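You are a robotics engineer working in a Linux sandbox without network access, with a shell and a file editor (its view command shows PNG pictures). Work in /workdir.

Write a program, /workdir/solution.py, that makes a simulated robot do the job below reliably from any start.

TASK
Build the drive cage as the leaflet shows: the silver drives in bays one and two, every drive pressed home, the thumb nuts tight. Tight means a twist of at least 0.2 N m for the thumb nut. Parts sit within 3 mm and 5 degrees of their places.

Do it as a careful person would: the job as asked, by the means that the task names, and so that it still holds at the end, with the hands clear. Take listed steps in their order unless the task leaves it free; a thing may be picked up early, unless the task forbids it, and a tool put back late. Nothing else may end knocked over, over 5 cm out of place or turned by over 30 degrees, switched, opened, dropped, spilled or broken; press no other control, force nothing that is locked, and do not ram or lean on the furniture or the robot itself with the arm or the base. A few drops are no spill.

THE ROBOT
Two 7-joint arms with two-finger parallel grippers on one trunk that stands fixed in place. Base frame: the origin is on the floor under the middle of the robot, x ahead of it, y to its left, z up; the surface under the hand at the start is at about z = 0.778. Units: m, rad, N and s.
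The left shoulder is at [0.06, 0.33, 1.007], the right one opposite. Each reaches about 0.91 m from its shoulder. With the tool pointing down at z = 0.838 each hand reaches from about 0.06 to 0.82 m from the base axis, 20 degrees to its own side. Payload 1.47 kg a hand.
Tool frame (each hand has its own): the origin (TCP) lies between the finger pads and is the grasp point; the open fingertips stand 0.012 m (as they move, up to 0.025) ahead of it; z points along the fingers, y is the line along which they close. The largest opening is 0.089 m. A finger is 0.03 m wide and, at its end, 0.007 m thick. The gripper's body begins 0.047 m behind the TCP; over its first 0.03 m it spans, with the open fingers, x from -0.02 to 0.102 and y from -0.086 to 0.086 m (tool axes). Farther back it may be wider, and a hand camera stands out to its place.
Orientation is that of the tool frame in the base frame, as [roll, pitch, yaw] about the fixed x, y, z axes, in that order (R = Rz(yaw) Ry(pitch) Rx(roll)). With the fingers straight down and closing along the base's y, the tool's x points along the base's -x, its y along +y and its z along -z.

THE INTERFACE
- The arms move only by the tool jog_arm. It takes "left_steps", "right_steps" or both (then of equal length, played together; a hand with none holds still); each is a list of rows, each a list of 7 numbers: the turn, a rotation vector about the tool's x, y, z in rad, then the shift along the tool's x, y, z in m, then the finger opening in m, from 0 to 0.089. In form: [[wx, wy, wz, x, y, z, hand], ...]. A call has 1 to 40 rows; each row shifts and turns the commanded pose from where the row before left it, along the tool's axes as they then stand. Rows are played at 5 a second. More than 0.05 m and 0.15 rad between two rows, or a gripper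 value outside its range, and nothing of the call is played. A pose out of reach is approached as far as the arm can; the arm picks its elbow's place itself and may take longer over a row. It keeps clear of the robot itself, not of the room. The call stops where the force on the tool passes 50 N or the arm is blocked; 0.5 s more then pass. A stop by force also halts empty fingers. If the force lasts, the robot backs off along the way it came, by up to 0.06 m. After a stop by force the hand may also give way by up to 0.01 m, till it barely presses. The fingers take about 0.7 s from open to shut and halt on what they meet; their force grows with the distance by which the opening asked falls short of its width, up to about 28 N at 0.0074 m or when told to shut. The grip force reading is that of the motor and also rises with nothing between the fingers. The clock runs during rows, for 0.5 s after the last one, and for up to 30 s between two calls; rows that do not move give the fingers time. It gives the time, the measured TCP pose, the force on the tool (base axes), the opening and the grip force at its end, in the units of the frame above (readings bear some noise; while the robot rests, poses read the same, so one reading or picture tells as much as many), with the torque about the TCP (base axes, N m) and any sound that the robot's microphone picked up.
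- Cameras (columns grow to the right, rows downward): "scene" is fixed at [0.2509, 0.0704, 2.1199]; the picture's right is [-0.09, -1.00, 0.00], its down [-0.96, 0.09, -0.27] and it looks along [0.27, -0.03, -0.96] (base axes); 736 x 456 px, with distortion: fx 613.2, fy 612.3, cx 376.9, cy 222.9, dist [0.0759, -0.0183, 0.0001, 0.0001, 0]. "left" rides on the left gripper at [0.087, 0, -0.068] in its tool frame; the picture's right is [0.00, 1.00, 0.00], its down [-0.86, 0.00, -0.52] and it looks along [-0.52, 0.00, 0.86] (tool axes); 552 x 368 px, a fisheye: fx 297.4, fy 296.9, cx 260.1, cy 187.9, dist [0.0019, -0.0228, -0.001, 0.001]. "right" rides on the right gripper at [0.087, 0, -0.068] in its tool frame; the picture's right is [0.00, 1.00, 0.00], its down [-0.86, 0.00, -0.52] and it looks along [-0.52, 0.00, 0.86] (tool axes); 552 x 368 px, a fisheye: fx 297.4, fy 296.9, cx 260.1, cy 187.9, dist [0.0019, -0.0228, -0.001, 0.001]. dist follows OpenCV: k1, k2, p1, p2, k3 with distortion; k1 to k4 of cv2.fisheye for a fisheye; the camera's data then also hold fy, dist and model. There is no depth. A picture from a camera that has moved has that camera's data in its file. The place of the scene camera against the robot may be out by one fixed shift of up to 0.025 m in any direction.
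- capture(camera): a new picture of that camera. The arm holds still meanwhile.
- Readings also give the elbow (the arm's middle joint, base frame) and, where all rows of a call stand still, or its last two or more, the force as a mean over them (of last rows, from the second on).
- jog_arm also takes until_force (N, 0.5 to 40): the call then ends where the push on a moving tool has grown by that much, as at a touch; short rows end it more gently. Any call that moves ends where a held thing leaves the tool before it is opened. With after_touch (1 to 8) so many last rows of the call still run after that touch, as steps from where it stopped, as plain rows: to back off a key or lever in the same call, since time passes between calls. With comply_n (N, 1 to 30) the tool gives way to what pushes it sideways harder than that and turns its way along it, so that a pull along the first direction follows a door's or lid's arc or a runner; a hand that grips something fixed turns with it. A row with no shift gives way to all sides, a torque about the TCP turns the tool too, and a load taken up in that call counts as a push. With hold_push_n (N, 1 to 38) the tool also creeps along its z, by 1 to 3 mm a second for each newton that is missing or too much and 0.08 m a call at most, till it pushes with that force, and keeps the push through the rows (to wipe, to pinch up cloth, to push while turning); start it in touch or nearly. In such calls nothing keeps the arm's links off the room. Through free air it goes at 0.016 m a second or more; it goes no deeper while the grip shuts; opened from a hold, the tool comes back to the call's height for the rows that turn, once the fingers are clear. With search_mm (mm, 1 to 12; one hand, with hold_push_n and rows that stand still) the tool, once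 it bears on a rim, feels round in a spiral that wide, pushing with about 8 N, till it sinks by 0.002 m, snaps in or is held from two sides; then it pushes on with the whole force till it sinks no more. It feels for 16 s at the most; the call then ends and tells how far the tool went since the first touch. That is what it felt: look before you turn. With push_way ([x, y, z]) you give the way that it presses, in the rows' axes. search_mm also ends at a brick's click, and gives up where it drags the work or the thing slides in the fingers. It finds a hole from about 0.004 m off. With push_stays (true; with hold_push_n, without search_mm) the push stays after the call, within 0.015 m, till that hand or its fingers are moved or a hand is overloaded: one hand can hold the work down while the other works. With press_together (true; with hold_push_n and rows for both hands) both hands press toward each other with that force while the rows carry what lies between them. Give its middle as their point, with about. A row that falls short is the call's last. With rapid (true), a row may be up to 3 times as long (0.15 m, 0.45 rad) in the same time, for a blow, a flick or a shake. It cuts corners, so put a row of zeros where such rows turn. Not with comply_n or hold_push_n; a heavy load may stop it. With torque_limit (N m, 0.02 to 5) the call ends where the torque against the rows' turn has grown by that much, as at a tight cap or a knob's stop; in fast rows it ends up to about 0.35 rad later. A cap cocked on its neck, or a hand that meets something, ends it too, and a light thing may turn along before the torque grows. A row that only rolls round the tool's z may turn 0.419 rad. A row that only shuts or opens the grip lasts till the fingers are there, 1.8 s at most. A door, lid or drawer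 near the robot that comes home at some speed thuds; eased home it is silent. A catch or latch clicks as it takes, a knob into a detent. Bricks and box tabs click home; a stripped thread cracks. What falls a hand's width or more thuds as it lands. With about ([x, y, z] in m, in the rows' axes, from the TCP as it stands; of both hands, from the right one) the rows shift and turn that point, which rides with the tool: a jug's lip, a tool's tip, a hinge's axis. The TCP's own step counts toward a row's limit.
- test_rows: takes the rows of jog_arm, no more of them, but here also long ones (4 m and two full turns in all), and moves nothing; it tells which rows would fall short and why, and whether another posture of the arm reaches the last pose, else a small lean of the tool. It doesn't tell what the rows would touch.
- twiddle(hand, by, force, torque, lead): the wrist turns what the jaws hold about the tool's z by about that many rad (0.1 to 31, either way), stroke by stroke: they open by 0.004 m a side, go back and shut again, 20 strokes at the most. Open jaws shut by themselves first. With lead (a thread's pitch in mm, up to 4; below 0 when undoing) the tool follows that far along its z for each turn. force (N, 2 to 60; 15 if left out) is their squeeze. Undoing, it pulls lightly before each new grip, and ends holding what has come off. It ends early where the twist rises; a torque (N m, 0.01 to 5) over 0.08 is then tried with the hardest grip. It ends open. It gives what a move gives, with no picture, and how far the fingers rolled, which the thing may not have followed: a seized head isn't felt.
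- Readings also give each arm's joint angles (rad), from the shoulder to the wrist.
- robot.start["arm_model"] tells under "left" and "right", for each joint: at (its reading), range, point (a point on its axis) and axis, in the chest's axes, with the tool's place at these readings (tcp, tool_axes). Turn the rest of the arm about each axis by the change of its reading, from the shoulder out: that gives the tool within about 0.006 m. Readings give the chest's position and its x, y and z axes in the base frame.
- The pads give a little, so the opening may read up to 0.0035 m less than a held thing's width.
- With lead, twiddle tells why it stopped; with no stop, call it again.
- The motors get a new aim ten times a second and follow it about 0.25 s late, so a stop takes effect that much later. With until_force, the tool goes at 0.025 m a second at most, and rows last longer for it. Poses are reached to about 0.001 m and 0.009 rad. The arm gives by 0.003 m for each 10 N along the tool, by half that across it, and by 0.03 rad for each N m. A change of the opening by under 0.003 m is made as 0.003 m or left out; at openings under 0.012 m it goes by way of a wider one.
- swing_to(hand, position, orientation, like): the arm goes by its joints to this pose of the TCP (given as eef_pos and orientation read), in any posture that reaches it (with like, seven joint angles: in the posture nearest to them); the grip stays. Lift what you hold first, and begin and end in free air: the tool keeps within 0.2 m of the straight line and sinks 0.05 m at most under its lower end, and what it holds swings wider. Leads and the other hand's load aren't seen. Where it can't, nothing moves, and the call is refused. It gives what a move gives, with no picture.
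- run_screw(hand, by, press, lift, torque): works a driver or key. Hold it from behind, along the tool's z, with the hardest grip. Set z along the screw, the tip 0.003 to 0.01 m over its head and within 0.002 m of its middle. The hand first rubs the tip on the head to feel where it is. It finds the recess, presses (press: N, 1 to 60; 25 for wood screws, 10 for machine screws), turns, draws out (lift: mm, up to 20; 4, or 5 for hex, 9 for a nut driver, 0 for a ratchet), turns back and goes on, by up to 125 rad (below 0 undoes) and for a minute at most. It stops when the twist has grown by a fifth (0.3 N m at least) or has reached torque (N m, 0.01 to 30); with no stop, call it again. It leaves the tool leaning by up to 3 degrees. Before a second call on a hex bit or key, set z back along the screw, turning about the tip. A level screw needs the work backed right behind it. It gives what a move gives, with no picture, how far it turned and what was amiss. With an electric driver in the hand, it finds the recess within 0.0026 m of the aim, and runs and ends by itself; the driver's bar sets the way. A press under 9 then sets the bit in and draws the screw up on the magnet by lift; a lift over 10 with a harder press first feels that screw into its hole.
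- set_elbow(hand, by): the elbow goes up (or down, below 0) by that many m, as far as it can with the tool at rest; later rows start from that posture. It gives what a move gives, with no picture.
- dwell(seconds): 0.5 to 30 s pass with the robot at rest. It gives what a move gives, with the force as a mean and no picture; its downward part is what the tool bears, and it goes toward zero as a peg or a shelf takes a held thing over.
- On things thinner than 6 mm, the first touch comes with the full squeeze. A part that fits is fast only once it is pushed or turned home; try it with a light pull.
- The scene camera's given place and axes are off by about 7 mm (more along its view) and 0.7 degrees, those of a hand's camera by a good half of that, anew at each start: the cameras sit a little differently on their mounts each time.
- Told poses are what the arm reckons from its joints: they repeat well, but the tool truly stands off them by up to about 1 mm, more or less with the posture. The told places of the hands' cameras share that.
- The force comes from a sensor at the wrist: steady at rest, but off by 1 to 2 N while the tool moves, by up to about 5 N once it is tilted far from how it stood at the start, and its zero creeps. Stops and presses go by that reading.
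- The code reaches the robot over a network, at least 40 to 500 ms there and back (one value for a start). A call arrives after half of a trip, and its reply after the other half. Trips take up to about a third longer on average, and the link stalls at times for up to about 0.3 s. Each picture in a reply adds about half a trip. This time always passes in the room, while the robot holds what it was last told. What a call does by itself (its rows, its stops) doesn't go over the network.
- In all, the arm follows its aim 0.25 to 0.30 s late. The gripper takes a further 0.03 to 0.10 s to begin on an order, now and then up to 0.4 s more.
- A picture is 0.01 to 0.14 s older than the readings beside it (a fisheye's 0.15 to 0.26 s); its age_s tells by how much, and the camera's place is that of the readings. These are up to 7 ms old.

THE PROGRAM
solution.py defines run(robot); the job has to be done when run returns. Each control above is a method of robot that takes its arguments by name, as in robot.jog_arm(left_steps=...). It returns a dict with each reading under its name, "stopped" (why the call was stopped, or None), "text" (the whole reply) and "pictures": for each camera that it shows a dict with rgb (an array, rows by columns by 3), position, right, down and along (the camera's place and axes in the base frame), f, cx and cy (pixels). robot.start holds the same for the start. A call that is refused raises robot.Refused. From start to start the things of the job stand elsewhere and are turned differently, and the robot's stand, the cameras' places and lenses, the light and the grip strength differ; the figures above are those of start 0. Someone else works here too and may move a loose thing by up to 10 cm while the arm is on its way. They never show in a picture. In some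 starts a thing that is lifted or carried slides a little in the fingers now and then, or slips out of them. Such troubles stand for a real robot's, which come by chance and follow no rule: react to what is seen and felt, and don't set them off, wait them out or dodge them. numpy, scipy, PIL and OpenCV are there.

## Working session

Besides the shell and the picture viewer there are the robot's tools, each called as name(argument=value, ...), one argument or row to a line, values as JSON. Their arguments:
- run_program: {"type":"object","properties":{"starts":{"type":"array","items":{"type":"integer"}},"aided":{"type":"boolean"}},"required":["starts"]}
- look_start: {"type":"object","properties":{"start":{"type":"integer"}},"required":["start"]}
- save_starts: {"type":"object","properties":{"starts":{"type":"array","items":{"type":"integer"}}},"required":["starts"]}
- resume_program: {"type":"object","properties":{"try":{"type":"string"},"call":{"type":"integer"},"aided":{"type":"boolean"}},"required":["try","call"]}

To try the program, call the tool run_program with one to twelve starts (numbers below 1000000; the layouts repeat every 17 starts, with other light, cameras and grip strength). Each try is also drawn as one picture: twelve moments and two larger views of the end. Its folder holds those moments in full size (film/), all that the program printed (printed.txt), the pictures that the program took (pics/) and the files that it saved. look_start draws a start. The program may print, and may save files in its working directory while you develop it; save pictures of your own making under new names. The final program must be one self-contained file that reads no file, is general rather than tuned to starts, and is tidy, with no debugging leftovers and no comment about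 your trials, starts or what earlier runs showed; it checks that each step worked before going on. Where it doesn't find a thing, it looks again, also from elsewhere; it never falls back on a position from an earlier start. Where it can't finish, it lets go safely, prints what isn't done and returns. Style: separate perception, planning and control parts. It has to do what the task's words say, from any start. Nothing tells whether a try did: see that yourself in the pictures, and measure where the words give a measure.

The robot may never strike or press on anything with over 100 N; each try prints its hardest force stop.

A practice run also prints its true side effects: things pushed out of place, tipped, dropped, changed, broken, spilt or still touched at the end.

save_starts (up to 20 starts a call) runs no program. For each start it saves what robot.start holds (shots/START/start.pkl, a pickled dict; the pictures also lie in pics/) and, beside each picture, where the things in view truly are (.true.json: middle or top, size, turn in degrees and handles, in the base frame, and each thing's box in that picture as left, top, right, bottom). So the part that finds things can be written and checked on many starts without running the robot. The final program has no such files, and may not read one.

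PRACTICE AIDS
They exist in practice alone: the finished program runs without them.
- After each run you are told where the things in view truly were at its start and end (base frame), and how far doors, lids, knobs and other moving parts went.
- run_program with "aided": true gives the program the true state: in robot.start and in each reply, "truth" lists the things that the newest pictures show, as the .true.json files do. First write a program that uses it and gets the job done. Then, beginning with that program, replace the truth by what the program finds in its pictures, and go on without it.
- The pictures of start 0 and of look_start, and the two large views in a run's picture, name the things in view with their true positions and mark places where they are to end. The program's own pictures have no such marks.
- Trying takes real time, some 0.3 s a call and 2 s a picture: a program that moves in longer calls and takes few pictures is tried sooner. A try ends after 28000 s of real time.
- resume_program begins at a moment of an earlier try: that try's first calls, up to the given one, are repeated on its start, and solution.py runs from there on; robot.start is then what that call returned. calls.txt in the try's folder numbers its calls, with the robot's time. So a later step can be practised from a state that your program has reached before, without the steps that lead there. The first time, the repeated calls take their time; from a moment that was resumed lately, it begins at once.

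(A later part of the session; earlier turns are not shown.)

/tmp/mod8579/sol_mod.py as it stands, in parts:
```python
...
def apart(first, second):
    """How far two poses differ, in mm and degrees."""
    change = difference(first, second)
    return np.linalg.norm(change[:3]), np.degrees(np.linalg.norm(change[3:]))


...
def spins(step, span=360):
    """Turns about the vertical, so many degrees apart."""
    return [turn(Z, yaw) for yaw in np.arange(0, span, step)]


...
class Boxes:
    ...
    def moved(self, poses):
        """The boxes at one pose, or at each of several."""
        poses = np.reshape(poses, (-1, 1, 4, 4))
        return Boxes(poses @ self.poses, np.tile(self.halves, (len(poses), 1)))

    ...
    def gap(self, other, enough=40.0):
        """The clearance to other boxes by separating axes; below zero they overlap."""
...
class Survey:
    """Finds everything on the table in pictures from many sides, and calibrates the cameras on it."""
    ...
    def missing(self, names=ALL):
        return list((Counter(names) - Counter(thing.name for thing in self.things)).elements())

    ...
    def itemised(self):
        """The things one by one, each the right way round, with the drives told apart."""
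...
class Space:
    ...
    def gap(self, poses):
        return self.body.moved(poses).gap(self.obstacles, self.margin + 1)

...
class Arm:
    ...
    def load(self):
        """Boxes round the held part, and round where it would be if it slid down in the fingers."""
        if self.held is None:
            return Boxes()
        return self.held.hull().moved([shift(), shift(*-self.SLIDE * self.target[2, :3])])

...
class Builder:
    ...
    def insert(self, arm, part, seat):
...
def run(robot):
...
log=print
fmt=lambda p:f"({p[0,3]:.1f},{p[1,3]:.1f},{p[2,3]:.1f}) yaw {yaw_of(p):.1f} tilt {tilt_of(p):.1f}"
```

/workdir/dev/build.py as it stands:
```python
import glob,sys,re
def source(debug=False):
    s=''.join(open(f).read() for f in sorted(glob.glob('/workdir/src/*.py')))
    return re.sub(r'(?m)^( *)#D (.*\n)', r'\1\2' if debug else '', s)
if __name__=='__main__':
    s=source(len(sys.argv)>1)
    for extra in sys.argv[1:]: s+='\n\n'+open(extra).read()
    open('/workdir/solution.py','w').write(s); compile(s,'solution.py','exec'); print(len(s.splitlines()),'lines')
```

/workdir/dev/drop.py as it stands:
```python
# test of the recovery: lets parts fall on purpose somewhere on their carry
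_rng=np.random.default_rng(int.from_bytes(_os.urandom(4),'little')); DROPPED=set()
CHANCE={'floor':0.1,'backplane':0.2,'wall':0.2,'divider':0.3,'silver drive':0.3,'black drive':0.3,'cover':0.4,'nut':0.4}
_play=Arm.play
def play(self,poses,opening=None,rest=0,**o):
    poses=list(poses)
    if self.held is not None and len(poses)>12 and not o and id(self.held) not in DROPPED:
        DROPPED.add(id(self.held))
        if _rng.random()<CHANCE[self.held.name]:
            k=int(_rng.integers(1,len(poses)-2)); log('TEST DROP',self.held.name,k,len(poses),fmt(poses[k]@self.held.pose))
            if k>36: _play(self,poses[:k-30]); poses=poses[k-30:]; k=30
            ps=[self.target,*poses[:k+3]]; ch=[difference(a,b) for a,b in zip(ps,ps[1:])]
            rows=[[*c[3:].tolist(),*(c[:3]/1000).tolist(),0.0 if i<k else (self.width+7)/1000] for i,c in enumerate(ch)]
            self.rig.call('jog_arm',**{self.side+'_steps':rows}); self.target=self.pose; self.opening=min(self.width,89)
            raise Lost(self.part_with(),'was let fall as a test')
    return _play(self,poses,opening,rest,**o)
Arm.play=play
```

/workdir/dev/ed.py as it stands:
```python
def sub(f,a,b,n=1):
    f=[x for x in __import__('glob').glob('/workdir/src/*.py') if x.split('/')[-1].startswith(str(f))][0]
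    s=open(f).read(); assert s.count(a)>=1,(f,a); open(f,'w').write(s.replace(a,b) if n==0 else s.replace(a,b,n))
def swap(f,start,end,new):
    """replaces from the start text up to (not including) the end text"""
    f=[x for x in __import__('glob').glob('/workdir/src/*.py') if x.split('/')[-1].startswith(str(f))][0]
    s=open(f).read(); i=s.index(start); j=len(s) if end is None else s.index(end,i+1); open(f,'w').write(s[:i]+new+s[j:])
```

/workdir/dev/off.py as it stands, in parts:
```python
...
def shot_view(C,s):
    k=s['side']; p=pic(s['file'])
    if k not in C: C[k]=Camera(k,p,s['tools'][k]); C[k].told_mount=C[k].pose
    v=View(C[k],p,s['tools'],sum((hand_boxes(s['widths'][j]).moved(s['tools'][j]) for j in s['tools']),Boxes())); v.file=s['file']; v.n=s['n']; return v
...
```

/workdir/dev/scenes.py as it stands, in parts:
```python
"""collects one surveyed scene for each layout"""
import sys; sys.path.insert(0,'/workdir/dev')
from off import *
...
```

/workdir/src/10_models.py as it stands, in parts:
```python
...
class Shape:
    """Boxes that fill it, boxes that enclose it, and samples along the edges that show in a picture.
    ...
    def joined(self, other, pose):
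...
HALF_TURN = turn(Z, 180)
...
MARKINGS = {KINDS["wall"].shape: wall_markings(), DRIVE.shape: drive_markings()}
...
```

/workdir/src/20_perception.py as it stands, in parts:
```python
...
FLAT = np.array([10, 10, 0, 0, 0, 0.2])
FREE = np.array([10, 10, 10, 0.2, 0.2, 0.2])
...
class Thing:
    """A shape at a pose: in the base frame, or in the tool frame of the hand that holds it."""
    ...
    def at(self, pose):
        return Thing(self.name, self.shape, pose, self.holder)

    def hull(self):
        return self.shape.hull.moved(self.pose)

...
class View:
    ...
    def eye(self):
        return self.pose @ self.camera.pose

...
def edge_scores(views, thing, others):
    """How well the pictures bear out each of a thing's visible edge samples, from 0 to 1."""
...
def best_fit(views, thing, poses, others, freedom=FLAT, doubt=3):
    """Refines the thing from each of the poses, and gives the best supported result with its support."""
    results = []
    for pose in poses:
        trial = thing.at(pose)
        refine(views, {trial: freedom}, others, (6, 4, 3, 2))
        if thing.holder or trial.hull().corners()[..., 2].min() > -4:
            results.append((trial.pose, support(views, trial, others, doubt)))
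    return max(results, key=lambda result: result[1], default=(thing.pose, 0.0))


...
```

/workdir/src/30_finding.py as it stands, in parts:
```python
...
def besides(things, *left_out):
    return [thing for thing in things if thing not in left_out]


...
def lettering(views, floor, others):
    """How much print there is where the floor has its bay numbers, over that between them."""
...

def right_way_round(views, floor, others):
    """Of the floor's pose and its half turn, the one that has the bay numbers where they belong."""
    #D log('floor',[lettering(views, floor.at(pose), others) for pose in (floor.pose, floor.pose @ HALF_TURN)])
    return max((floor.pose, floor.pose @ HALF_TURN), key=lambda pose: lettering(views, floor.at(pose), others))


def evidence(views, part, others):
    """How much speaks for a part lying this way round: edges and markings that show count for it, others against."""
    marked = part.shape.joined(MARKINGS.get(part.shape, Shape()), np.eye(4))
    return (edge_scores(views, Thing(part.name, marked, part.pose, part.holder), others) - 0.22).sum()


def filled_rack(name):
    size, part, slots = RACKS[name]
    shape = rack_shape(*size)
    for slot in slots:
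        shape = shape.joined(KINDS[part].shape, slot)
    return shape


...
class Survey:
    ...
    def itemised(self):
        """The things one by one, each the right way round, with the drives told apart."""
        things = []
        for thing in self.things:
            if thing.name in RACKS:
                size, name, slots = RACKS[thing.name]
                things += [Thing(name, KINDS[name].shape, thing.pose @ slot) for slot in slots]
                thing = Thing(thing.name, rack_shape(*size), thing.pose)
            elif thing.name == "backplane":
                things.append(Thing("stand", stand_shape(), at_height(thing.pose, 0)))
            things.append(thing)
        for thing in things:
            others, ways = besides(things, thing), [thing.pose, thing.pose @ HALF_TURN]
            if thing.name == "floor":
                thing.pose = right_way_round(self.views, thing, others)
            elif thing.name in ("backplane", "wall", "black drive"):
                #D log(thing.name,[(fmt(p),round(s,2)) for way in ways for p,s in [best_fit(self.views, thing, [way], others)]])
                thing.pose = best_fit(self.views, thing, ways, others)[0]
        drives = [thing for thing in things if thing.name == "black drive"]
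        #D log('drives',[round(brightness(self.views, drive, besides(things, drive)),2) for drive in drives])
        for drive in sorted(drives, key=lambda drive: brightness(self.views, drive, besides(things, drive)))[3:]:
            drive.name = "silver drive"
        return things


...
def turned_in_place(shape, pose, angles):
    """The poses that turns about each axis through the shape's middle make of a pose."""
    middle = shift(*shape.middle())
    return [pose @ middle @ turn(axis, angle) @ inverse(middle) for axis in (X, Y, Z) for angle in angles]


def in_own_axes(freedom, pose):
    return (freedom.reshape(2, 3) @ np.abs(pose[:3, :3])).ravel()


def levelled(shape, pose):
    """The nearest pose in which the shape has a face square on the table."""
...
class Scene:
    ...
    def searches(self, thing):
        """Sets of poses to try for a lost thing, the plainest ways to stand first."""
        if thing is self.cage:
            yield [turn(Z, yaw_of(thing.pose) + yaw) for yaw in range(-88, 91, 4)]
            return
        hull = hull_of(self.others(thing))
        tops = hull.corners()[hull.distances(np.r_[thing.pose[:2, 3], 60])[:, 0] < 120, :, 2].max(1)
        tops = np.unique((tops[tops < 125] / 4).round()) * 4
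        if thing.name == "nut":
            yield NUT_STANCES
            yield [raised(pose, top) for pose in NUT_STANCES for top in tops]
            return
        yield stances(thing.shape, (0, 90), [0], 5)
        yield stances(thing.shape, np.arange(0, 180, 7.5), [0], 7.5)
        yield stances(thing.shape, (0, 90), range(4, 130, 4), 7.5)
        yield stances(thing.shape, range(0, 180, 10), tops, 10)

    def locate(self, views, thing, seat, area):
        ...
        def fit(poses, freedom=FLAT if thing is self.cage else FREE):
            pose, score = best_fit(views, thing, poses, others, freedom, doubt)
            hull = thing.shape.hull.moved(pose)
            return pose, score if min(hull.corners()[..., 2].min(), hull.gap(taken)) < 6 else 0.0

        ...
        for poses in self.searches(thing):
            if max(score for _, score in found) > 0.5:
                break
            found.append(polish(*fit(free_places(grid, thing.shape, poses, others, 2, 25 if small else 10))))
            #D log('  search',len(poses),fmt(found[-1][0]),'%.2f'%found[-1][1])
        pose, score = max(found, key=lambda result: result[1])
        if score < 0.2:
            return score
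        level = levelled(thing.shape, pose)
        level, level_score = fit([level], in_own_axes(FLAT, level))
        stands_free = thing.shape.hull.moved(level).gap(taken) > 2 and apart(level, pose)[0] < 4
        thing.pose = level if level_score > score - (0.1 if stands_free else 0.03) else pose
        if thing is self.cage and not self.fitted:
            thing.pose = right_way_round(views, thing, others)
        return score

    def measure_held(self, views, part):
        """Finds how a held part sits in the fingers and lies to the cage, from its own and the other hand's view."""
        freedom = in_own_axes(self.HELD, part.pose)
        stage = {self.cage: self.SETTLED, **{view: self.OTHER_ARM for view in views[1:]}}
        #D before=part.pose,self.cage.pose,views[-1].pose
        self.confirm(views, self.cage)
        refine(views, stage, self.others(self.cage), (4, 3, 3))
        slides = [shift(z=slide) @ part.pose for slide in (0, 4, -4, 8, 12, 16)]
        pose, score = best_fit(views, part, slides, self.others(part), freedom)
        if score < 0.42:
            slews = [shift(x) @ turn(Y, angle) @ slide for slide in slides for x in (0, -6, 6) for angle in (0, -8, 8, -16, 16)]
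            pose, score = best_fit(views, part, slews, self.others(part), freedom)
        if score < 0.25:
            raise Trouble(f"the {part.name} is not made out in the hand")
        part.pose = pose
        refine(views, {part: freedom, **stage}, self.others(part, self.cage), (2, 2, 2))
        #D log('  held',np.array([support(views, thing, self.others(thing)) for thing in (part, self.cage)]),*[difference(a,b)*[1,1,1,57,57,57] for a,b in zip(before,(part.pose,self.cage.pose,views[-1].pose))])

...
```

```bash
cd /workdir && cat > /tmp/e5.py <<'EOF'
import sys; sys.path.insert(0,'/workdir/dev')
from ed import *
swap(30,"def right_way_round(views","def filled_rack",'''def evidence(views, thing, others):
    """How much speaks for a thing lying this way round: edges and markings that show count for it, the rest against."""
    if thing.name == "floor":
        return lettering(views, thing, others)
    marked = thing.shape.joined(MARKINGS.get(thing.shape, Shape()), np.eye(4))
    return (edge_scores(views, Thing(thing.name, marked, thing.pose), others) - 0.28).sum()


def right_way_round(views, thing, ways, others, freedom, expected=None):
    """Of poses with the same outline, the one that is borne out best; one like the expected has the benefit of doubt."""
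    def merit(pose):
        amount = evidence(views, thing.at(pose), others)
        #D log('   way',thing.name,fmt(pose),'%.1f'%amount)
        return amount + (0.3 * abs(amount) if expected is not None and apart(pose, expected)[1] < 40 else 0)

    return max((best_fit(views, thing, [way], others, freedom)[0] for way in ways), key=merit)


''')
swap(30,"            others, ways = besides(things","        drives = [thing",'''            if thing.name in ("floor", "backplane", "wall", "black drive"):
                ways = [thing.pose, thing.pose @ HALF_TURN]
                thing.pose = right_way_round(self.views, thing, ways, besides(things, thing), FLAT)
''')
swap(30,"        level = levelled(thing.shape, pose)\n","    def measure_held",'''        if thing is self.cage:
            ways = [pose] if self.fitted else [pose, pose @ HALF_TURN]
            thing.pose = right_way_round(views, thing, ways, others, FLAT)
            return score
        if not small:
            ways = [pose, *turned_in_place(thing.shape, pose, [180])]
            pose = right_way_round(views, thing, ways, others, FREE, thing.pose)
        level = levelled(thing.shape, pose)
        level, level_score = fit([level], in_own_axes(FLAT, level))
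        stands_free = thing.shape.hull.moved(level).gap(taken) > 2 and apart(level, pose)[0] < 4
        thing.pose = level if level_score > fit([pose])[1] - (0.1 if stands_free else 0.03) else pose
        return score

''')
sub(20,'''    return max(results, key=lambda result: result[1], default=(thing.pose, 0.0))''','''    return max(results, key=lambda result: result[1], default=(thing.pose, 0.0))''')
EOF
python3 /tmp/e5.py; grep -n "def best_fit" -A12 src/20_perception.py; sed -n '/def locate/,/def measure_held/p' src/30_finding.py; cat dev/scenes.py
```

```text
291:def best_fit(views, thing, poses, others, freedom=FLAT, doubt=3):
292-    """Refines the thing from each of the poses, and gives the best supported result with its support."""
293-    results = []
294-    for pose in poses:
295-        trial = thing.at(pose)
296-        refine(views, {trial: freedom}, others, (6, 4, 3, 2))
297-        if thing.holder or trial.hull().corners()[..., 2].min() > -4:
298-            results.append((trial.pose, support(views, trial, others, doubt)))
299-    return max(results, key=lambda result: result[1], default=(thing.pose, 0.0))
300-
301-
302-def calibrate_on_fingers(views, opening):
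303-    """Finds roughly where a camera sits on its hand, from the open fingers in its pictures."""
    def locate(self, views, thing, seat, area):
        """Moves a thing to where it fits best within an area, however it stands, lies or leans. Tells how well."""
        others, small = self.others(thing), thing.name == "nut"
        if not views:
            return 0.0
        if thing is self.cage:
            others = [other for other in others if hull_of([other]).gap(thing.hull()) > 0]
        else:
            with contextlib.suppress(Lost):
                self.confirm(views, self.cage)
        grid, taken = EdgeGrid(views, *area, 2.5 if small else 4.0, known=others), hull_of(others)
        doubt = len(views) * len(thing.shape.samples) / 30

        def fit(poses, freedom=FLAT if thing is self.cage else FREE):
            pose, score = best_fit(views, thing, poses, others, freedom, doubt)
            hull = thing.shape.hull.moved(pose)
            return pose, score if min(hull.corners()[..., 2].min(), hull.gap(taken)) < 6 else 0.0

        def polish(pose, score):
            while score > 0.12 and thing is not self.cage:
                better, better_score = fit(turned_in_place(thing.shape, pose, (-12, -5, 5, 12, 180)))
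                if better_score < score + 0.005:
                    break
                pose, score = better, better_score
            return pose, score

        found = [polish(*fit(self.likely_poses(thing) + ([] if seat is None else self.heights_in(thing, seat))))]
        #D log('  hint',thing.name,fmt(found[0][0]),'%.2f'%found[0][1])
        for poses in self.searches(thing):
            if max(score for _, score in found) > 0.5:
                break
            found.append(polish(*fit(free_places(grid, thing.shape, poses, others, 2, 25 if small else 10))))
            #D log('  search',len(poses),fmt(found[-1][0]),'%.2f'%found[-1][1])
        pose, score = max(found, key=lambda result: result[1])
        if score < 0.2:
            return score
        if thing is self.cage:
            ways = [pose] if self.fitted else [pose, pose @ HALF_TURN]
            thing.pose = right_way_round(views, thing, ways, others, FLAT)
            return score
        if not small:
            ways = [pose, *turned_in_place(thing.shape, pose, [180])]
            pose = right_way_round(views, thing, ways, others, FREE, thing.pose)
        level = levelled(thing.shape, pose)
        level, level_score = fit([level], in_own_axes(FLAT, level))
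        stands_free = thing.shape.hull.moved(level).gap(taken) > 2 and apart(level, pose)[0] < 4
        thing.pose = level if level_score > fit([pose])[1] - (0.1 if stands_free else 0.03) else pose
        return score

    def measure_held(self, views, part):
"""collects one surveyed scene for each layout"""
import sys; sys.path.insert(0,'/workdir/dev')
from off import *
S={}
for run in sorted(glob.glob('runs/0*_start*')):
    n=int(run.split('start')[1])%17
    try:
        if os.path.exists(run+'/rec.pkl'):
            R=pickle.load(open(run+'/rec.pkl','rb')); T=next((s['things'] for s in R['shots'] if s.get('things')),[])
            if all(h is None for *_,h in T) and len(T)>=25: S[n]=[(a,b) for a,b,_ in T]
        if n not in S and os.path.exists(run+'/fit.pkl') and run[5:8] in('024','025'): S[n]=[(t.name,t.pose) for t in saved_things(run)]
    except Exception as e: pass
pickle.dump(S,open('dev/scenes.pkl','wb')); print({n:len(T) for n,T in sorted(S.items())})
```

```bash
cd /workdir && cat > /tmp/e6.py <<'EOF'
import sys; sys.path.insert(0,'/workdir/dev')
from ed import *
sub(30,'''    return max((best_fit(views, thing, [way], others, freedom)[0] for way in ways), key=merit)
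''','''    fits = [best_fit(views, thing, [way], others, freedom) for way in ways]
    return max((pose for pose, score in fits if score > 0), key=merit, default=ways[0])
''')
EOF
python3 /tmp/e6.py; cat > dev/sur.py <<'EOF'
"""replays the surveys of runs"""
import sys; sys.path.insert(0,'/workdir/dev')
from off import *
import sol_mod as M
def one(run):
    R=load(run); S=[s for s in R['shots'] if not s['things']]; C={}; V=[shot_view(C,s) for s in S]; L=[]; M.log=lambda *a:L.append(a)
    sv=Survey(V,60); T=sv.itemised(); old=next(s['things'] for s in R['shots'] if s['things'])
    worst=max(((min((apart(t.pose@s,p)[0]+apart(t.pose@s,p)[1]*(t.name not in('nut','leaflet','stand')) for n,p,_ in old if n==t.name for s in (spins(180) if 'rack' in t.name or t.name in('divider','cover') else [np.eye(4)])),default=999),t.name) for t in T))
    W=[a for a in L if a[0]=='   way']; m=[(a[1][:2],sorted([float(a[3]),float(b[3])])[::-1]) for a,b in zip(W[::2],W[1::2])]
    return f"{run[5:]} {sv.missing()} worst {worst[0]:.1f} {worst[1]} nuts {[a[3] for a in L if a[:2]==('survey','nut')]} "+' '.join(f'{n}:{x:.0f}/{y:.0f}' if n!='fl' else f'fl:{x}/{y}' for n,(x,y) in m)
import multiprocessing
with multiprocessing.Pool(2) as P:
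    for r in P.imap(one,sorted(sum((glob.glob('runs/'+g) for g in sys.argv[1:]),[]))): print(r.replace("'",''),flush=True)
EOF
timeout 580 python3 dev/sur.py '037*' '035*' '034*'
```

```text
multiprocessing.pool.RemoteTraceback: 
"""
Traceback (most recent call last):
  File "/workdir/dev/sur.py", line 6, in one
    R=load(run); S=[s for s in R['shots'] if not s['things']]; C={}; V=[shot_view(C,s) for s in S]; L=[]; M.log=lambda *a:L.append(a)
  File "/workdir/dev/off.py", line 91, in load
    R=pickle.load(open(run+'/rec.pkl','rb')); fs=[f for f in sorted(glob.glob(run+'/pics/*_[lr]*.png'),key=lambda f:int(f.split('/')[-1].split('_')[0])) if '/000_' not in f]
                  ~~~~^^^^^^^^^^^^^^^^^^^^^
FileNotFoundError: [Errno 2] No such file or directory: 'runs/034_start6/rec.pkl'
"""

The above exception was the direct cause of the following exception:

Traceback (most recent call last):
  File "/workdir/dev/sur.py", line 13, in <module>
    for r in P.imap(one,sorted(sum((glob.glob('runs/'+g) for g in sys.argv[1:]),[]))): print(r.replace("'",''),flush=True)
             ~~~~~~^^^^^^^^^^^^^^^^^^^^^^^^^^^^^^^^^^^^^^^^^^^^^^^^^^^^^^^^^^^^^^^^^^
FileNotFoundError: [Errno 2] No such file or directory: 'runs/034_start6/rec.pkl'
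```

```bash
cd /workdir && sed -i "s|sorted(sum((glob.glob('runs/'+g) for g in sys.argv\[1:\]),\[\]))|[r for r in sorted(sum((glob.glob('runs/'+g) for g in sys.argv[1:]),[])) if os.path.exists(r+'/rec.pkl')]|" dev/sur.py && timeout 580 python3 dev/sur.py '037*' '035*' '032*' 2>&1 | sed 's/bl:/ /g; s/  / /g' | cut -c1-200
```

```text
032_start0 [] worst 0.3 black drive nuts [0.71, 0.70, 0.68, 0.67] wa:224/24 wa:387/66 291/106 266/108 165/48 144/43 149/63 fl:4.5/1.0 ba:539/342
032_start10 [] worst 0.3 black drive nuts [0.79, 0.78, 0.76, 0.74] wa:483/191 wa:514/193 332/116 272/88 183/55 142/36 156/47 fl:2.3/1.2 ba:644/446
032_start2 [] worst 0.3 black drive nuts [0.73, 0.72, 0.71, 0.71] wa:349/98 wa:298/6 212/96 220/99 140/42 118/23 109/57 fl:4.2/1.0 ba:587/375
032_start6 [] worst 0.3 black drive nuts [0.74, 0.74, 0.70, 0.69] wa:300/245 wa:327/54 182/90 217/106 122/39 119/30 113/60 fl:5.9/0.9 ba:636/430
032_start9 [] worst 0.1 black drive nuts [0.75, 0.72, 0.70, 0.67] wa:274/87 wa:200/-26 188/96 212/102 136/50 135/36 85/48 fl:5.8/0.9 ba:605/400
035_start52 [] worst 0.2 black drive nuts [0.76, 0.74, 0.72, 0.71] wa:385/195 wa:395/82 255/86 249/130 189/70 142/51 161/57 fl:2.8/0.9 ba:688/440
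035_start53 [] worst 0.3 black drive nuts [0.73, 0.73, 0.73, 0.66] wa:404/128 wa:376/50 200/90 211/95 117/33 112/20 96/45 fl:4.5/1.2 ba:609/409
035_start54 [] worst 0.2 black drive nuts [0.71, 0.70, 0.70, 0.68] wa:263/66 wa:372/61 344/110 340/164 272/98 209/77 237/101 fl:3.6/1.0 ba:592/393
035_start55 [] worst 0.3 black drive nuts [0.76, 0.75, 0.73, 0.73] wa:438/157 wa:427/20 239/112 246/118 152/50 118/30 114/56 fl:3.0/1.0 ba:662/418
035_start56 [] worst 0.3 black drive nuts [0.73, 0.68, 0.68, 0.66] wa:447/156 wa:455/14 205/80 160/53 94/4 75/16 78/29 fl:4.2/0.9 ba:508/342
035_start57 [] worst 0.3 black drive nuts [0.73, 0.71, 0.68, 0.67] wa:359/127 wa:311/42 195/93 202/96 125/42 112/24 90/50 fl:5.0/1.0 ba:644/420
037_start58 [] worst 0.2 black drive nuts [0.74, 0.72, 0.71, 0.70] wa:344/166 wa:265/82 236/77 222/121 150/70 112/33 140/46 fl:2.8/1.1 ba:614/381
037_start59 [] worst 0.2 silver drive nuts [0.74, 0.73, 0.72, 0.72] wa:383/198 wa:322/120 235/69 239/122 157/72 125/38 150/56 fl:4.4/1.5 ba:705/457
037_start63 [] worst 0.2 black drive nuts [0.73, 0.71, 0.70, 0.68] wa:325/108 wa:356/112 328/94 344/128 207/51 168/47 212/65 fl:3.3/1.0 ba:638/428
037_start66 [] worst 0.3 black drive nuts [0.75, 0.74, 0.72, 0.72] wa:353/147 wa:410/135 265/108 235/73 160/44 110/29 145/41 fl:3.5/1.0 ba:588/398
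037_start67 [] worst 0.2 black drive nuts [0.72, 0.68, 0.67, 0.66] wa:214/29 wa:390/75 304/126 304/122 193/62 164/58 170/60 fl:3.8/1.0 ba:603/386
037_start72 [] worst 0.3 black drive nuts [0.77, 0.75, 0.74, 0.72] wa:415/146 wa:370/38 225/102 225/116 155/57 123/31 108/58 fl:4.0/1.1 ba:677/436
037_start73 [] worst 0.3 black drive nuts [0.74, 0.73, 0.64, 0.63] wa:386/125 wa:374/-19 146/53 126/38 56/-16 56/12 64/24 fl:4.0/1.0 ba:388/247
037_start74 [] worst 0.2 black drive nuts [0.69, 0.67, 0.66, 0.63] wa:306/80 wa:189/-34 180/76 168/65 104/26 96/10 75/39 fl:3.8/1.0 ba:525/336
```

```bash
cd /workdir && sed -i "s/^CHANCE=.*/CHANCE={'floor':0.3,'backplane':0.2,'wall':0.3,'divider':0.08,'silver drive':0.25,'black drive':0.25,'cover':0.3,'nut':0.5}/" dev/drop.py && python3 dev/build.py dev/rec.py dev/drop.py && timeout 300 python3 dev/dry2.py 1 6 nut | cut -c1-250
```

```text
2299 lines
start6 nut [0. 1. 0.] [ 443. -126.   13.] gap 40 ok 5s ['left (425.9,-135.3,29.7) yaw 28.0 tilt 135.0 25.0 37 False'] []
start9 nut [ 0.  0. -1.] [ 349. -237.    7.] gap 40 ok 4s ['right (350.7,-243.4,29.2) yaw 108.3 tilt 135.0 25.0 37 False'] [('(303.0,-172.5,95.2) yaw -118.6 tilt 125.8', '(300.5,-127.5,90.8) yaw 180.0 tilt 92.2')]
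start1 nut [ 0. -1. -0.] [ 247. -104.   13.] gap 40 ok 4s ['left (228.0,-108.1,29.7) yaw 10.9 tilt 135.0 25.0 37 False'] []
start6 nut [ 0. -1. -0.] [516. -87.  13.] gap 40 the nut had to be put down; the nut had to be put down; the nut had to be put down;  64s ['right (512.7,-87.6,25.9) yaw -170.3 tilt 180.0 25.2 37.2 False', 'right (300.6,-163.3,25.7) yaw -80.3 tilt 180
start5 nut [-1.  0.  0.] [ 564. -271.   13.] gap 40 ok 5s ['right (545.1,-266.3,29.7) yaw -14.6 tilt 135.0 25.0 37 False'] []
start14 nut [ 0.  0. -1.] [ 532. -135.    7.] gap 40 ok 4s ['right (536.4,-141.3,29.2) yaw 123.6 tilt 135.0 25.0 37 False'] [('(550.0,-23.2,138.0) yaw -90.0 tilt 112.5', '(550.0,20.8,148.6) yaw 180.0 tilt 112.5')]
```

run_program(
  starts=[1,2,4,6,8,10,12,14],
  aided=true,
)

```text
start 1: the program ran to its end; ended at 3069 s after 1225 calls; force stops 0; side effects: none; picture: runs/040_start1/film.png
truly, at the start (base frame, m): cage floor middle [0.381, -0.001, 0.843], turned -98.0 degrees; backplane middle [0.657, 0.013, 0.793], turned -91.0 degrees; grooved wall middle [0.604, -0.195, 0.837], turned -90.0 degrees; grooved wall middle [0.656, -0.195, 0.837], turned 90.0 degrees; divider middle [0.49, 0.335, 0.822], turned -90.0 degrees; divider middle [0.49, 0.299, 0.822], turned -90.0 degrees; divider middle [0.49, 0.263, 0.822], turned -90.0 degrees; divider middle [0.49, 0.227, 0.822], turned -90.0 degrees; divider middle [0.49, 0.191, 0.822], turned -90.0 degrees; divider middle [0.49, 0.155, 0.822], turned -90.0 degrees; cage cover middle [0.405, -0.255, 0.792], turned -157.0 degrees; flash drive middle [0.615, 0.199, 0.832], turned -90.0 degrees; flash drive middle [0.615, 0.337, 0.832], turned -90.0 degrees; disk drive middle [0.615, 0.153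, 0.832], turned -90.0 degrees; disk drive middle [0.615, 0.245, 0.832], turned -90.0 degrees; disk drive middle [0.615, 0.291, 0.832], turned -90.0 degrees
truly, at the end (base frame, m): cage floor middle [0.382, -0.001, 0.843], turned -98.0 degrees; backplane middle [0.382, -0.002, 0.793], turned -98.0 degrees; grooved wall middle [0.424, -0.006, 0.839], turned 82.0 degrees; grooved wall middle [0.34, 0.005, 0.839], turned -98.0 degrees; divider middle [0.376, -0.051, 0.838], turned -98.0 degrees; divider middle [0.39, 0.049, 0.838], turned -98.0 degrees; cage cover middle [0.383, -0.001, 0.908], turned -98.0 degrees; flash drive middle [0.388, 0.038, 0.843], turned -98.0 degrees; flash drive middle [0.385, 0.018, 0.843], turned -98.0 degrees; disk drive middle [0.382, -0.002, 0.843], turned -98.0 degrees; disk drive middle [0.38, -0.021, 0.843], turned -97.0 degrees; disk drive middle [0.377, -0.041, 0.843], turned -97.0 degrees; thumb nut middle [0.432, 0.058, 0.904], turned -96.0 degrees; thumb nut middle [0.332, -0.061, 0.904], turned -13.0 degrees; thumb nut middle [0.415, -0.072, 0.904], turned -100.0 degrees; thumb nut middle [0.349, 0.07, 0.904], turned 37.0 degrees
Trying again: the wall was let fall as a test.
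Trying again: the divider slipped out of the left hand.
Trying again: the silver drive was let fall as a test.
Trying again: the black drive was let fall as a test.
Trying again: the nut was let fall as a test.
Trying again: the nut was let fall as a test.
The cage is built, with its drives pressed home and its nuts tight.

start 2: the program ran to its end; ended at 5763 s after 2248 calls; force stops 0; side effects: none; picture: runs/040_start2/film.png
truly, at the start (base frame, m): cage floor middle [0.547, 0.038, 0.843], turned -90.0 degrees; backplane middle [0.662, 0.052, 0.793], turned -87.0 degrees; grooved wall middle [0.604, -0.145, 0.837], turned -90.0 degrees; grooved wall middle [0.656, -0.145, 0.837], turned 90.0 degrees; divider middle [0.49, 0.385, 0.822], turned -90.0 degrees; divider middle [0.49, 0.349, 0.822], turned -90.0 degrees; divider middle [0.49, 0.313, 0.822], turned -90.0 degrees; divider middle [0.49, 0.277, 0.822], turned -90.0 degrees; divider middle [0.49, 0.241, 0.822], turned -90.0 degrees; divider middle [0.49, 0.205, 0.822], turned -90.0 degrees; cage cover middle [0.481, -0.18, 0.792], turned -97.0 degrees; flash drive middle [0.615, 0.249, 0.832], turned -90.0 degrees; flash drive middle [0.615, 0.387, 0.832], turned -90.0 degrees; disk drive middle [0.615, 0.203, 0.832], turned -90.0 degrees; disk drive middle [0.615, 0.295, 0.832], turned -90.0 degrees; disk drive middle [0.615, 0.341, 0.832], turned -90.0 degrees
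truly, at the end (base frame, m): cage floor middle [0.428, 0.05, 0.85], turned -71.0 degrees; backplane middle [0.662, 0.052, 0.793], turned -87.0 degrees; grooved wall middle [0.604, -0.145, 0.837], turned -90.0 degrees; grooved wall middle [0.656, -0.145, 0.837], turned 90.0 degrees; divider middle [0.49, 0.385, 0.822], turned -90.0 degrees; divider middle [0.49, 0.349, 0.822], turned -90.0 degrees; divider middle [0.49, 0.313, 0.822], turned -90.0 degrees; divider middle [0.49, 0.277, 0.822], turned -90.0 degrees; divider middle [0.49, 0.241, 0.822], turned -90.0 degrees; divider middle [0.49, 0.205, 0.822], turned -90.0 degrees; cage cover middle [0.481, -0.18, 0.792], turned -97.0 degrees; flash drive middle [0.615, 0.249, 0.832], turned -90.0 degrees; flash drive middle [0.615, 0.387, 0.832], turned -90.0 degrees; disk drive middle [0.615, 0.203, 0.832], turned -90.0 degrees; disk drive middle [0.615, 0.295, 0.832], turned -90.0 degrees; disk drive middle [0.615, 0.341, 0.832], turned -90.0 degrees
Trying again: the floor slipped out of the left hand.
Trying again: the floor is not to be seen.
Trying again: the floor is not to be seen.
Trying again: the floor is not to be seen.
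Trying again: the floor is not to be seen.
Trying again: the floor is not to be seen.
Trying again: the floor is not to be seen.
Trying again: the floor is not to be seen.
Stopping: no further try is left. Not fitted: backplane (1), wall (2), divider (6), silver drive (2), black drive (3), cover (1), nut (4).

start 4: the program ran to its end; ended at 4148 s after 1612 calls; force stops 0; side effects: none; picture: runs/040_start4/film.png
truly, at the start (base frame, m): cage floor middle [0.506, 0.078, 0.843], turned 6.0 degrees; backplane middle [0.66, 0.049, 0.793], turned -79.0 degrees; grooved wall middle [0.604, -0.145, 0.837], turned -90.0 degrees; grooved wall middle [0.656, -0.145, 0.837], turned 90.0 degrees; divider middle [0.49, 0.385, 0.822], turned -90.0 degrees; divider middle [0.49, 0.349, 0.822], turned -90.0 degrees; divider middle [0.49, 0.313, 0.822], turned -90.0 degrees; divider middle [0.49, 0.277, 0.822], turned -90.0 degrees; divider middle [0.49, 0.241, 0.822], turned -90.0 degrees; divider middle [0.49, 0.205, 0.822], turned -90.0 degrees; cage cover middle [0.504, -0.192, 0.792], turned -81.0 degrees; flash drive middle [0.615, 0.249, 0.832], turned -90.0 degrees; flash drive middle [0.615, 0.387, 0.832], turned -90.0 degrees; disk drive middle [0.615, 0.203, 0.832], turned -90.0 degrees; disk drive middle [0.615, 0.295, 0.832], turned -90.0 degrees; disk drive middle [0.615, 0.341, 0.832], turned -90.0 degrees
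truly, at the end (base frame, m): cage floor middle [0.36, 0.015, 0.843], turned -90.0 degrees; backplane middle [0.36, 0.015, 0.793], turned -90.0 degrees; grooved wall middle [0.403, 0.015, 0.839], turned 90.0 degrees; grooved wall middle [0.317, 0.015, 0.839], turned -90.0 degrees; divider middle [0.36, -0.034, 0.838], turned -90.0 degrees; divider middle [0.36, 0.066, 0.838], turned -90.0 degrees; cage cover middle [0.36, 0.015, 0.908], turned -90.0 degrees; flash drive middle [0.36, 0.055, 0.843], turned -90.0 degrees; flash drive middle [0.36, 0.035, 0.843], turned -90.0 degrees; disk drive middle [0.36, 0.015, 0.843], turned -90.0 degrees; disk drive middle [0.36, -0.005, 0.843], turned -91.0 degrees; disk drive middle [0.36, -0.025, 0.843], turned -90.0 degrees; thumb nut middle [0.318, 0.081, 0.904], turned 78.0 degrees; thumb nut middle [0.402, 0.081, 0.904], turned -85.0 degrees; thumb nut middle [0.318, -0.051, 0.904], turned -41.0 degrees; thumb nut middle [0.402, -0.051, 0.904], turned 10.0 degrees
Trying again: the floor was let fall as a test.
Trying again: the wall was let fall as a test.
Trying again: the divider was let fall as a test.
Trying again: the divider was let fall as a test.
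Trying again: the nut was let fall as a test.
Trying again: the nut had to be put down.
Trying again: the nut had to be put down.
Trying again: the nut was let fall as a test.
Trying again: the nut is not where it was.
The cage is built, with its drives pressed home and its nuts tight.

start 6: the program ran to its end; ended at 1476 s after 572 calls; force stops 0; side effects: none; picture: runs/040_start6/film.png
truly, at the start (base frame, m): cage floor middle [0.39, 0.059, 0.843], turned 96.0 degrees; backplane middle [0.655, 0.06, 0.793], turned -90.0 degrees; grooved wall middle [0.604, -0.145, 0.837], turned -90.0 degrees; grooved wall middle [0.656, -0.145, 0.837], turned 90.0 degrees; divider middle [0.49, 0.385, 0.822], turned -90.0 degrees; divider middle [0.49, 0.349, 0.822], turned -90.0 degrees; divider middle [0.49, 0.313, 0.822], turned -90.0 degrees; divider middle [0.49, 0.277, 0.822], turned -90.0 degrees; divider middle [0.49, 0.241, 0.822], turned -90.0 degrees; divider middle [0.49, 0.205, 0.822], turned -90.0 degrees; cage cover middle [0.426, -0.133, 0.792], turned -2.0 degrees; flash drive middle [0.615, 0.249, 0.832], turned -90.0 degrees; flash drive middle [0.615, 0.387, 0.832], turned -90.0 degrees; disk drive middle [0.615, 0.203, 0.832], turned -90.0 degrees; disk drive middle [0.615, 0.295, 0.832], turned -90.0 degrees; disk drive middle [0.615, 0.341, 0.832], turned -90.0 degrees
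truly, at the end (base frame, m): cage floor middle [0.419, 0.046, 0.843], turned -91.0 degrees; backplane middle [0.42, 0.046, 0.793], turned -91.0 degrees; grooved wall middle [0.462, 0.046, 0.839], turned 89.0 degrees; grooved wall middle [0.377, 0.047, 0.839], turned -91.0 degrees; divider middle [0.42, -0.004, 0.838], turned -91.0 degrees; divider middle [0.42, 0.016, 0.838], turned -91.0 degrees; divider middle [0.42, 0.036, 0.838], turned -91.0 degrees; divider middle [0.42, 0.096, 0.838], turned -91.0 degrees; cage cover middle [0.426, -0.133, 0.792], turned -2.0 degrees; flash drive middle [0.42, 0.086, 0.843], turned -91.0 degrees; flash drive middle [0.42, 0.066, 0.843], turned -91.0 degrees; disk drive middle [0.42, 0.046, 0.843], turned -91.0 degrees; disk drive middle [0.612, 0.296, 0.835], turned -90.0 degrees; disk drive middle [0.615, 0.341, 0.832], turned -90.0 degrees; thumb nut middle [0.31, -0.329, 0.785], turned 173.0 degrees; thumb nut middle [0.233, -0.089, 0.785], turned 46.0 degrees
Trying again: the wall was let fall as a test.
Trying again: the black drive slipped out of the left hand.
Trying again: the black drive was missed by the fingers.
Trying again: neither hand can take the black drive where it lies.
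Trying again: neither hand can take the black drive where it lies.
Trying again: neither hand can take the black drive where it lies.
Trying again: neither hand can take the black drive where it lies.
Trying again: neither hand can take the black drive where it lies.
Trying again: neither hand can take the black drive where it lies.
Stopping: no further try is left. Not fitted: black drive (2), cover (1), nut (4).

start 8: the program ran to its end; ended at 2605 s after 1137 calls; force stops 0; side effects: none; picture: runs/040_start8/film.png
truly, at the start (base frame, m): cage floor middle [0.488, 0.025, 0.843], turned -71.0 degrees; backplane middle [0.655, 0.003, 0.793], turned -92.0 degrees; grooved wall middle [0.604, -0.195, 0.837], turned -90.0 degrees; grooved wall middle [0.656, -0.195, 0.837], turned 90.0 degrees; divider middle [0.49, 0.335, 0.822], turned -90.0 degrees; divider middle [0.49, 0.299, 0.822], turned -90.0 degrees; divider middle [0.49, 0.263, 0.822], turned -90.0 degrees; divider middle [0.49, 0.227, 0.822], turned -90.0 degrees; divider middle [0.49, 0.191, 0.822], turned -90.0 degrees; divider middle [0.49, 0.155, 0.822], turned -90.0 degrees; cage cover middle [0.346, -0.16, 0.792], turned 8.0 degrees; flash drive middle [0.615, 0.199, 0.832], turned -90.0 degrees; flash drive middle [0.615, 0.337, 0.832], turned -90.0 degrees; disk drive middle [0.615, 0.153, 0.832], turned -90.0 degrees; disk drive middle [0.615, 0.245, 0.832], turned -90.0 degrees; disk drive middle [0.615, 0.291, 0.832], turned -90.0 degrees
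truly, at the end (base frame, m): cage floor middle [0.331, 0.029, 0.843], turned -89.0 degrees; backplane middle [0.331, 0.029, 0.793], turned -90.0 degrees; grooved wall middle [0.373, 0.029, 0.839], turned 91.0 degrees; grooved wall middle [0.288, 0.028, 0.839], turned -89.0 degrees; divider middle [0.332, -0.022, 0.838], turned -89.0 degrees; divider middle [0.33, 0.079, 0.838], turned -90.0 degrees; cage cover middle [0.331, 0.029, 0.908], turned 91.0 degrees; flash drive middle [0.331, 0.069, 0.843], turned -90.0 degrees; flash drive middle [0.331, 0.049, 0.843], turned -89.0 degrees; disk drive middle [0.331, 0.029, 0.843], turned -89.0 degrees; disk drive middle [0.331, 0.009, 0.843], turned -89.0 degrees; disk drive middle [0.331, -0.011, 0.843], turned -89.0 degrees; thumb nut middle [0.373, -0.036, 0.904], turned -118.0 degrees; thumb nut middle [0.288, 0.095, 0.904], turned 60.0 degrees; thumb nut middle [0.289, -0.037, 0.904], turned -88.0 degrees; thumb nut middle [0.372, 0.096, 0.904], turned -19.0 degrees
Trying again: the wall was let fall as a test.
Trying again: the divider was let fall as a test.
Trying again: the silver drive was let fall as a test.
Trying again: the black drive slipped out of the left hand.
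Trying again: the nut was let fall as a test.
The cage is built, with its drives pressed home and its nuts tight.

start 10: the program ran to its end; ended at 2392 s after 943 calls; force stops 0; side effects: none; picture: runs/040_start10/film.png
truly, at the start (base frame, m): cage floor middle [0.518, 0.011, 0.843], turned 14.0 degrees; backplane middle [0.705, 0.01, 0.793], turned -90.0 degrees; grooved wall middle [0.654, -0.195, 0.837], turned -90.0 degrees; grooved wall middle [0.706, -0.195, 0.837], turned 90.0 degrees; divider middle [0.54, 0.335, 0.822], turned -90.0 degrees; divider middle [0.54, 0.299, 0.822], turned -90.0 degrees; divider middle [0.54, 0.263, 0.822], turned -90.0 degrees; divider middle [0.54, 0.227, 0.822], turned -90.0 degrees; divider middle [0.54, 0.191, 0.822], turned -90.0 degrees; divider middle [0.54, 0.155, 0.822], turned -90.0 degrees; cage cover middle [0.531, -0.244, 0.792], turned -86.0 degrees; flash drive middle [0.665, 0.199, 0.832], turned -90.0 degrees; flash drive middle [0.665, 0.337, 0.832], turned -90.0 degrees; disk drive middle [0.665, 0.153, 0.832], turned -90.0 degrees; disk drive middle [0.665, 0.245, 0.832], turned -90.0 degrees; disk drive middle [0.665, 0.291, 0.832], turned -90.0 degrees
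truly, at the end (base frame, m): cage floor middle [0.36, 0.032, 0.843], turned -91.0 degrees; backplane middle [0.36, 0.031, 0.793], turned -91.0 degrees; grooved wall middle [0.403, 0.031, 0.839], turned 89.0 degrees; grooved wall middle [0.317, 0.032, 0.839], turned -91.0 degrees; divider middle [0.36, -0.019, 0.838], turned -91.0 degrees; divider middle [0.36, 0.001, 0.838], turned -91.0 degrees; divider middle [0.36, 0.022, 0.838], turned -91.0 degrees; divider middle [0.361, 0.041, 0.838], turned -91.0 degrees; divider middle [0.36, 0.061, 0.838], turned -91.0 degrees; divider middle [0.361, 0.081, 0.838], turned -91.0 degrees; cage cover middle [0.531, -0.244, 0.792], turned -86.0 degrees; flash drive middle [0.361, 0.071, 0.843], turned -91.0 degrees; flash drive middle [0.361, 0.051, 0.843], turned -91.0 degrees; disk drive middle [0.36, 0.031, 0.843], turned -91.0 degrees; disk drive middle [0.559, 0.017, 0.785], turned 175.0 degrees; disk drive middle [0.665, 0.291, 0.832], turned -90.0 degrees
Trying again: the backplane slipped out of the right hand.
Trying again: the backplane does not go in.
Trying again: the backplane does not go in.
Trying again: the backplane slipped out of the left hand.
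Trying again: the divider was let fall as a test.
Trying again: the silver drive was let fall as a test.
Trying again: the black drive was let fall as a test.
Trying again: the black drive was let fall as a test.
Trying again: the black drive is not where it was.
Trying again: the black drive is not where it was.
Trying again: the black drive is not where it was.
Trying again: the black drive is not where it was.
Trying again: the black drive is not where it was.
Trying again: the black drive is not where it was.
Trying again: the black drive is not where it was.
Stopping: no further try is left. Not fitted: black drive (2), cover (1), nut (4).

start 12: the program ran to its end; ended at 2373 s after 1021 calls; force stops 0; side effects: none; picture: runs/040_start12/film.png
truly, at the start (base frame, m): cage floor middle [0.481, -0.031, 0.843], turned 91.0 degrees; backplane middle [0.705, -0.04, 0.793], turned -90.0 degrees; grooved wall middle [0.654, -0.245, 0.837], turned -90.0 degrees; grooved wall middle [0.706, -0.245, 0.837], turned 90.0 degrees; divider middle [0.54, 0.285, 0.822], turned -90.0 degrees; divider middle [0.54, 0.249, 0.822], turned -90.0 degrees; divider middle [0.54, 0.213, 0.822], turned -90.0 degrees; divider middle [0.54, 0.177, 0.822], turned -90.0 degrees; divider middle [0.54, 0.141, 0.822], turned -90.0 degrees; divider middle [0.54, 0.105, 0.822], turned -90.0 degrees; cage cover middle [0.473, -0.281, 0.792], turned 137.0 degrees; flash drive middle [0.665, 0.149, 0.832], turned -90.0 degrees; flash drive middle [0.665, 0.287, 0.832], turned -90.0 degrees; disk drive middle [0.665, 0.103, 0.832], turned -90.0 degrees; disk drive middle [0.665, 0.195, 0.832], turned -90.0 degrees; disk drive middle [0.665, 0.241, 0.832],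 turned -90.0 degrees
truly, at the end (base frame, m): cage floor middle [0.438, -0.06, 0.843], turned -87.0 degrees; backplane middle [0.439, -0.059, 0.793], turned -87.0 degrees; grooved wall middle [0.481, -0.057, 0.839], turned 93.0 degrees; grooved wall middle [0.396, -0.061, 0.839], turned -87.0 degrees; divider middle [0.441, -0.108, 0.838], turned -87.0 degrees; divider middle [0.436, -0.009, 0.838], turned -87.0 degrees; cage cover middle [0.439, -0.059, 0.908], turned -87.0 degrees; flash drive middle [0.436, -0.019, 0.843], turned -87.0 degrees; flash drive middle [0.438, -0.039, 0.843], turned -87.0 degrees; disk drive middle [0.439, -0.059, 0.843], turned -87.0 degrees; disk drive middle [0.44, -0.079, 0.843], turned -87.0 degrees; disk drive middle [0.441, -0.099, 0.843], turned -87.0 degrees; thumb nut middle [0.484, -0.123, 0.904], turned 65.0 degrees; thumb nut middle [0.4, -0.128, 0.904], turned -111.0 degrees; thumb nut middle [0.477, 0.009, 0.904], turned 143.0 degrees; thumb nut middle [0.393, 0.004, 0.904], turned 86.0 degrees
Trying again: the black drive slipped out of the left hand.
Trying again: the black drive slipped out of the left hand.
Trying again: the black drive slipped out of the left hand.
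Trying again: the nut was let fall as a test.
Trying again: the nut was let fall as a test.
The cage is built, with its drives pressed home and its nuts tight.

start 14: the program ran to its end; ended at 3272 s after 1331 calls; force stops 0; side effects: none; picture: runs/040_start14/film.png
truly, at the start (base frame, m): cage floor middle [0.543, 0.028, 0.843], turned 108.0 degrees; backplane middle [0.7, 0.0, 0.793], turned -100.0 degrees; grooved wall middle [0.654, -0.195, 0.837], turned -90.0 degrees; grooved wall middle [0.706, -0.195, 0.837], turned 90.0 degrees; divider middle [0.54, 0.335, 0.822], turned -90.0 degrees; divider middle [0.54, 0.299, 0.822], turned -90.0 degrees; divider middle [0.54, 0.263, 0.822], turned -90.0 degrees; divider middle [0.54, 0.227, 0.822], turned -90.0 degrees; divider middle [0.54, 0.191, 0.822], turned -90.0 degrees; divider middle [0.54, 0.155, 0.822], turned -90.0 degrees; cage cover middle [0.419, -0.189, 0.792], turned 126.0 degrees; flash drive middle [0.665, 0.199, 0.832], turned -90.0 degrees; flash drive middle [0.665, 0.337, 0.832], turned -90.0 degrees; disk drive middle [0.665, 0.153, 0.832], turned -90.0 degrees; disk drive middle [0.665, 0.245, 0.832], turned -90.0 degrees; disk drive middle [0.665, 0.291, 0.832], turned -90.0 degrees
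truly, at the end (base frame, m): cage floor middle [0.361, 0.029, 0.843], turned -91.0 degrees; backplane middle [0.361, 0.03, 0.793], turned -91.0 degrees; grooved wall middle [0.403, 0.029, 0.839], turned 89.0 degrees; grooved wall middle [0.319, 0.03, 0.839], turned -90.0 degrees; divider middle [0.36, -0.021, 0.838], turned -91.0 degrees; divider middle [0.361, 0.079, 0.838], turned 90.0 degrees; cage cover middle [0.361, 0.029, 0.908], turned 89.0 degrees; flash drive middle [0.361, 0.07, 0.843], turned -91.0 degrees; flash drive middle [0.361, 0.05, 0.843], turned -91.0 degrees; disk drive middle [0.361, 0.03, 0.843], turned -90.0 degrees; disk drive middle [0.36, 0.01, 0.843], turned -90.0 degrees; disk drive middle [0.36, -0.01, 0.843], turned -90.0 degrees; thumb nut middle [0.403, 0.095, 0.904], turned -172.0 degrees; thumb nut middle [0.319, 0.096, 0.904], turned -53.0 degrees; thumb nut middle [0.402, -0.037, 0.904], turned 154.0 degrees; thumb nut middle [0.318, -0.036, 0.904], turned -38.0 degrees
Trying again: the divider was let fall as a test.
Trying again: the divider had to be put down.
Trying again: the divider slipped out of the left hand.
Trying again: the silver drive slipped out of the left hand.
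Trying again: the black drive slipped out of the left hand.
Trying again: the black drive slipped out of the left hand.
Trying again: the cover slipped out of the right hand.
Trying again: the nut was let fall as a test.
Trying again: the nut was let fall as a test.
The cage is built, with its drives pressed home and its nuts tight.
```

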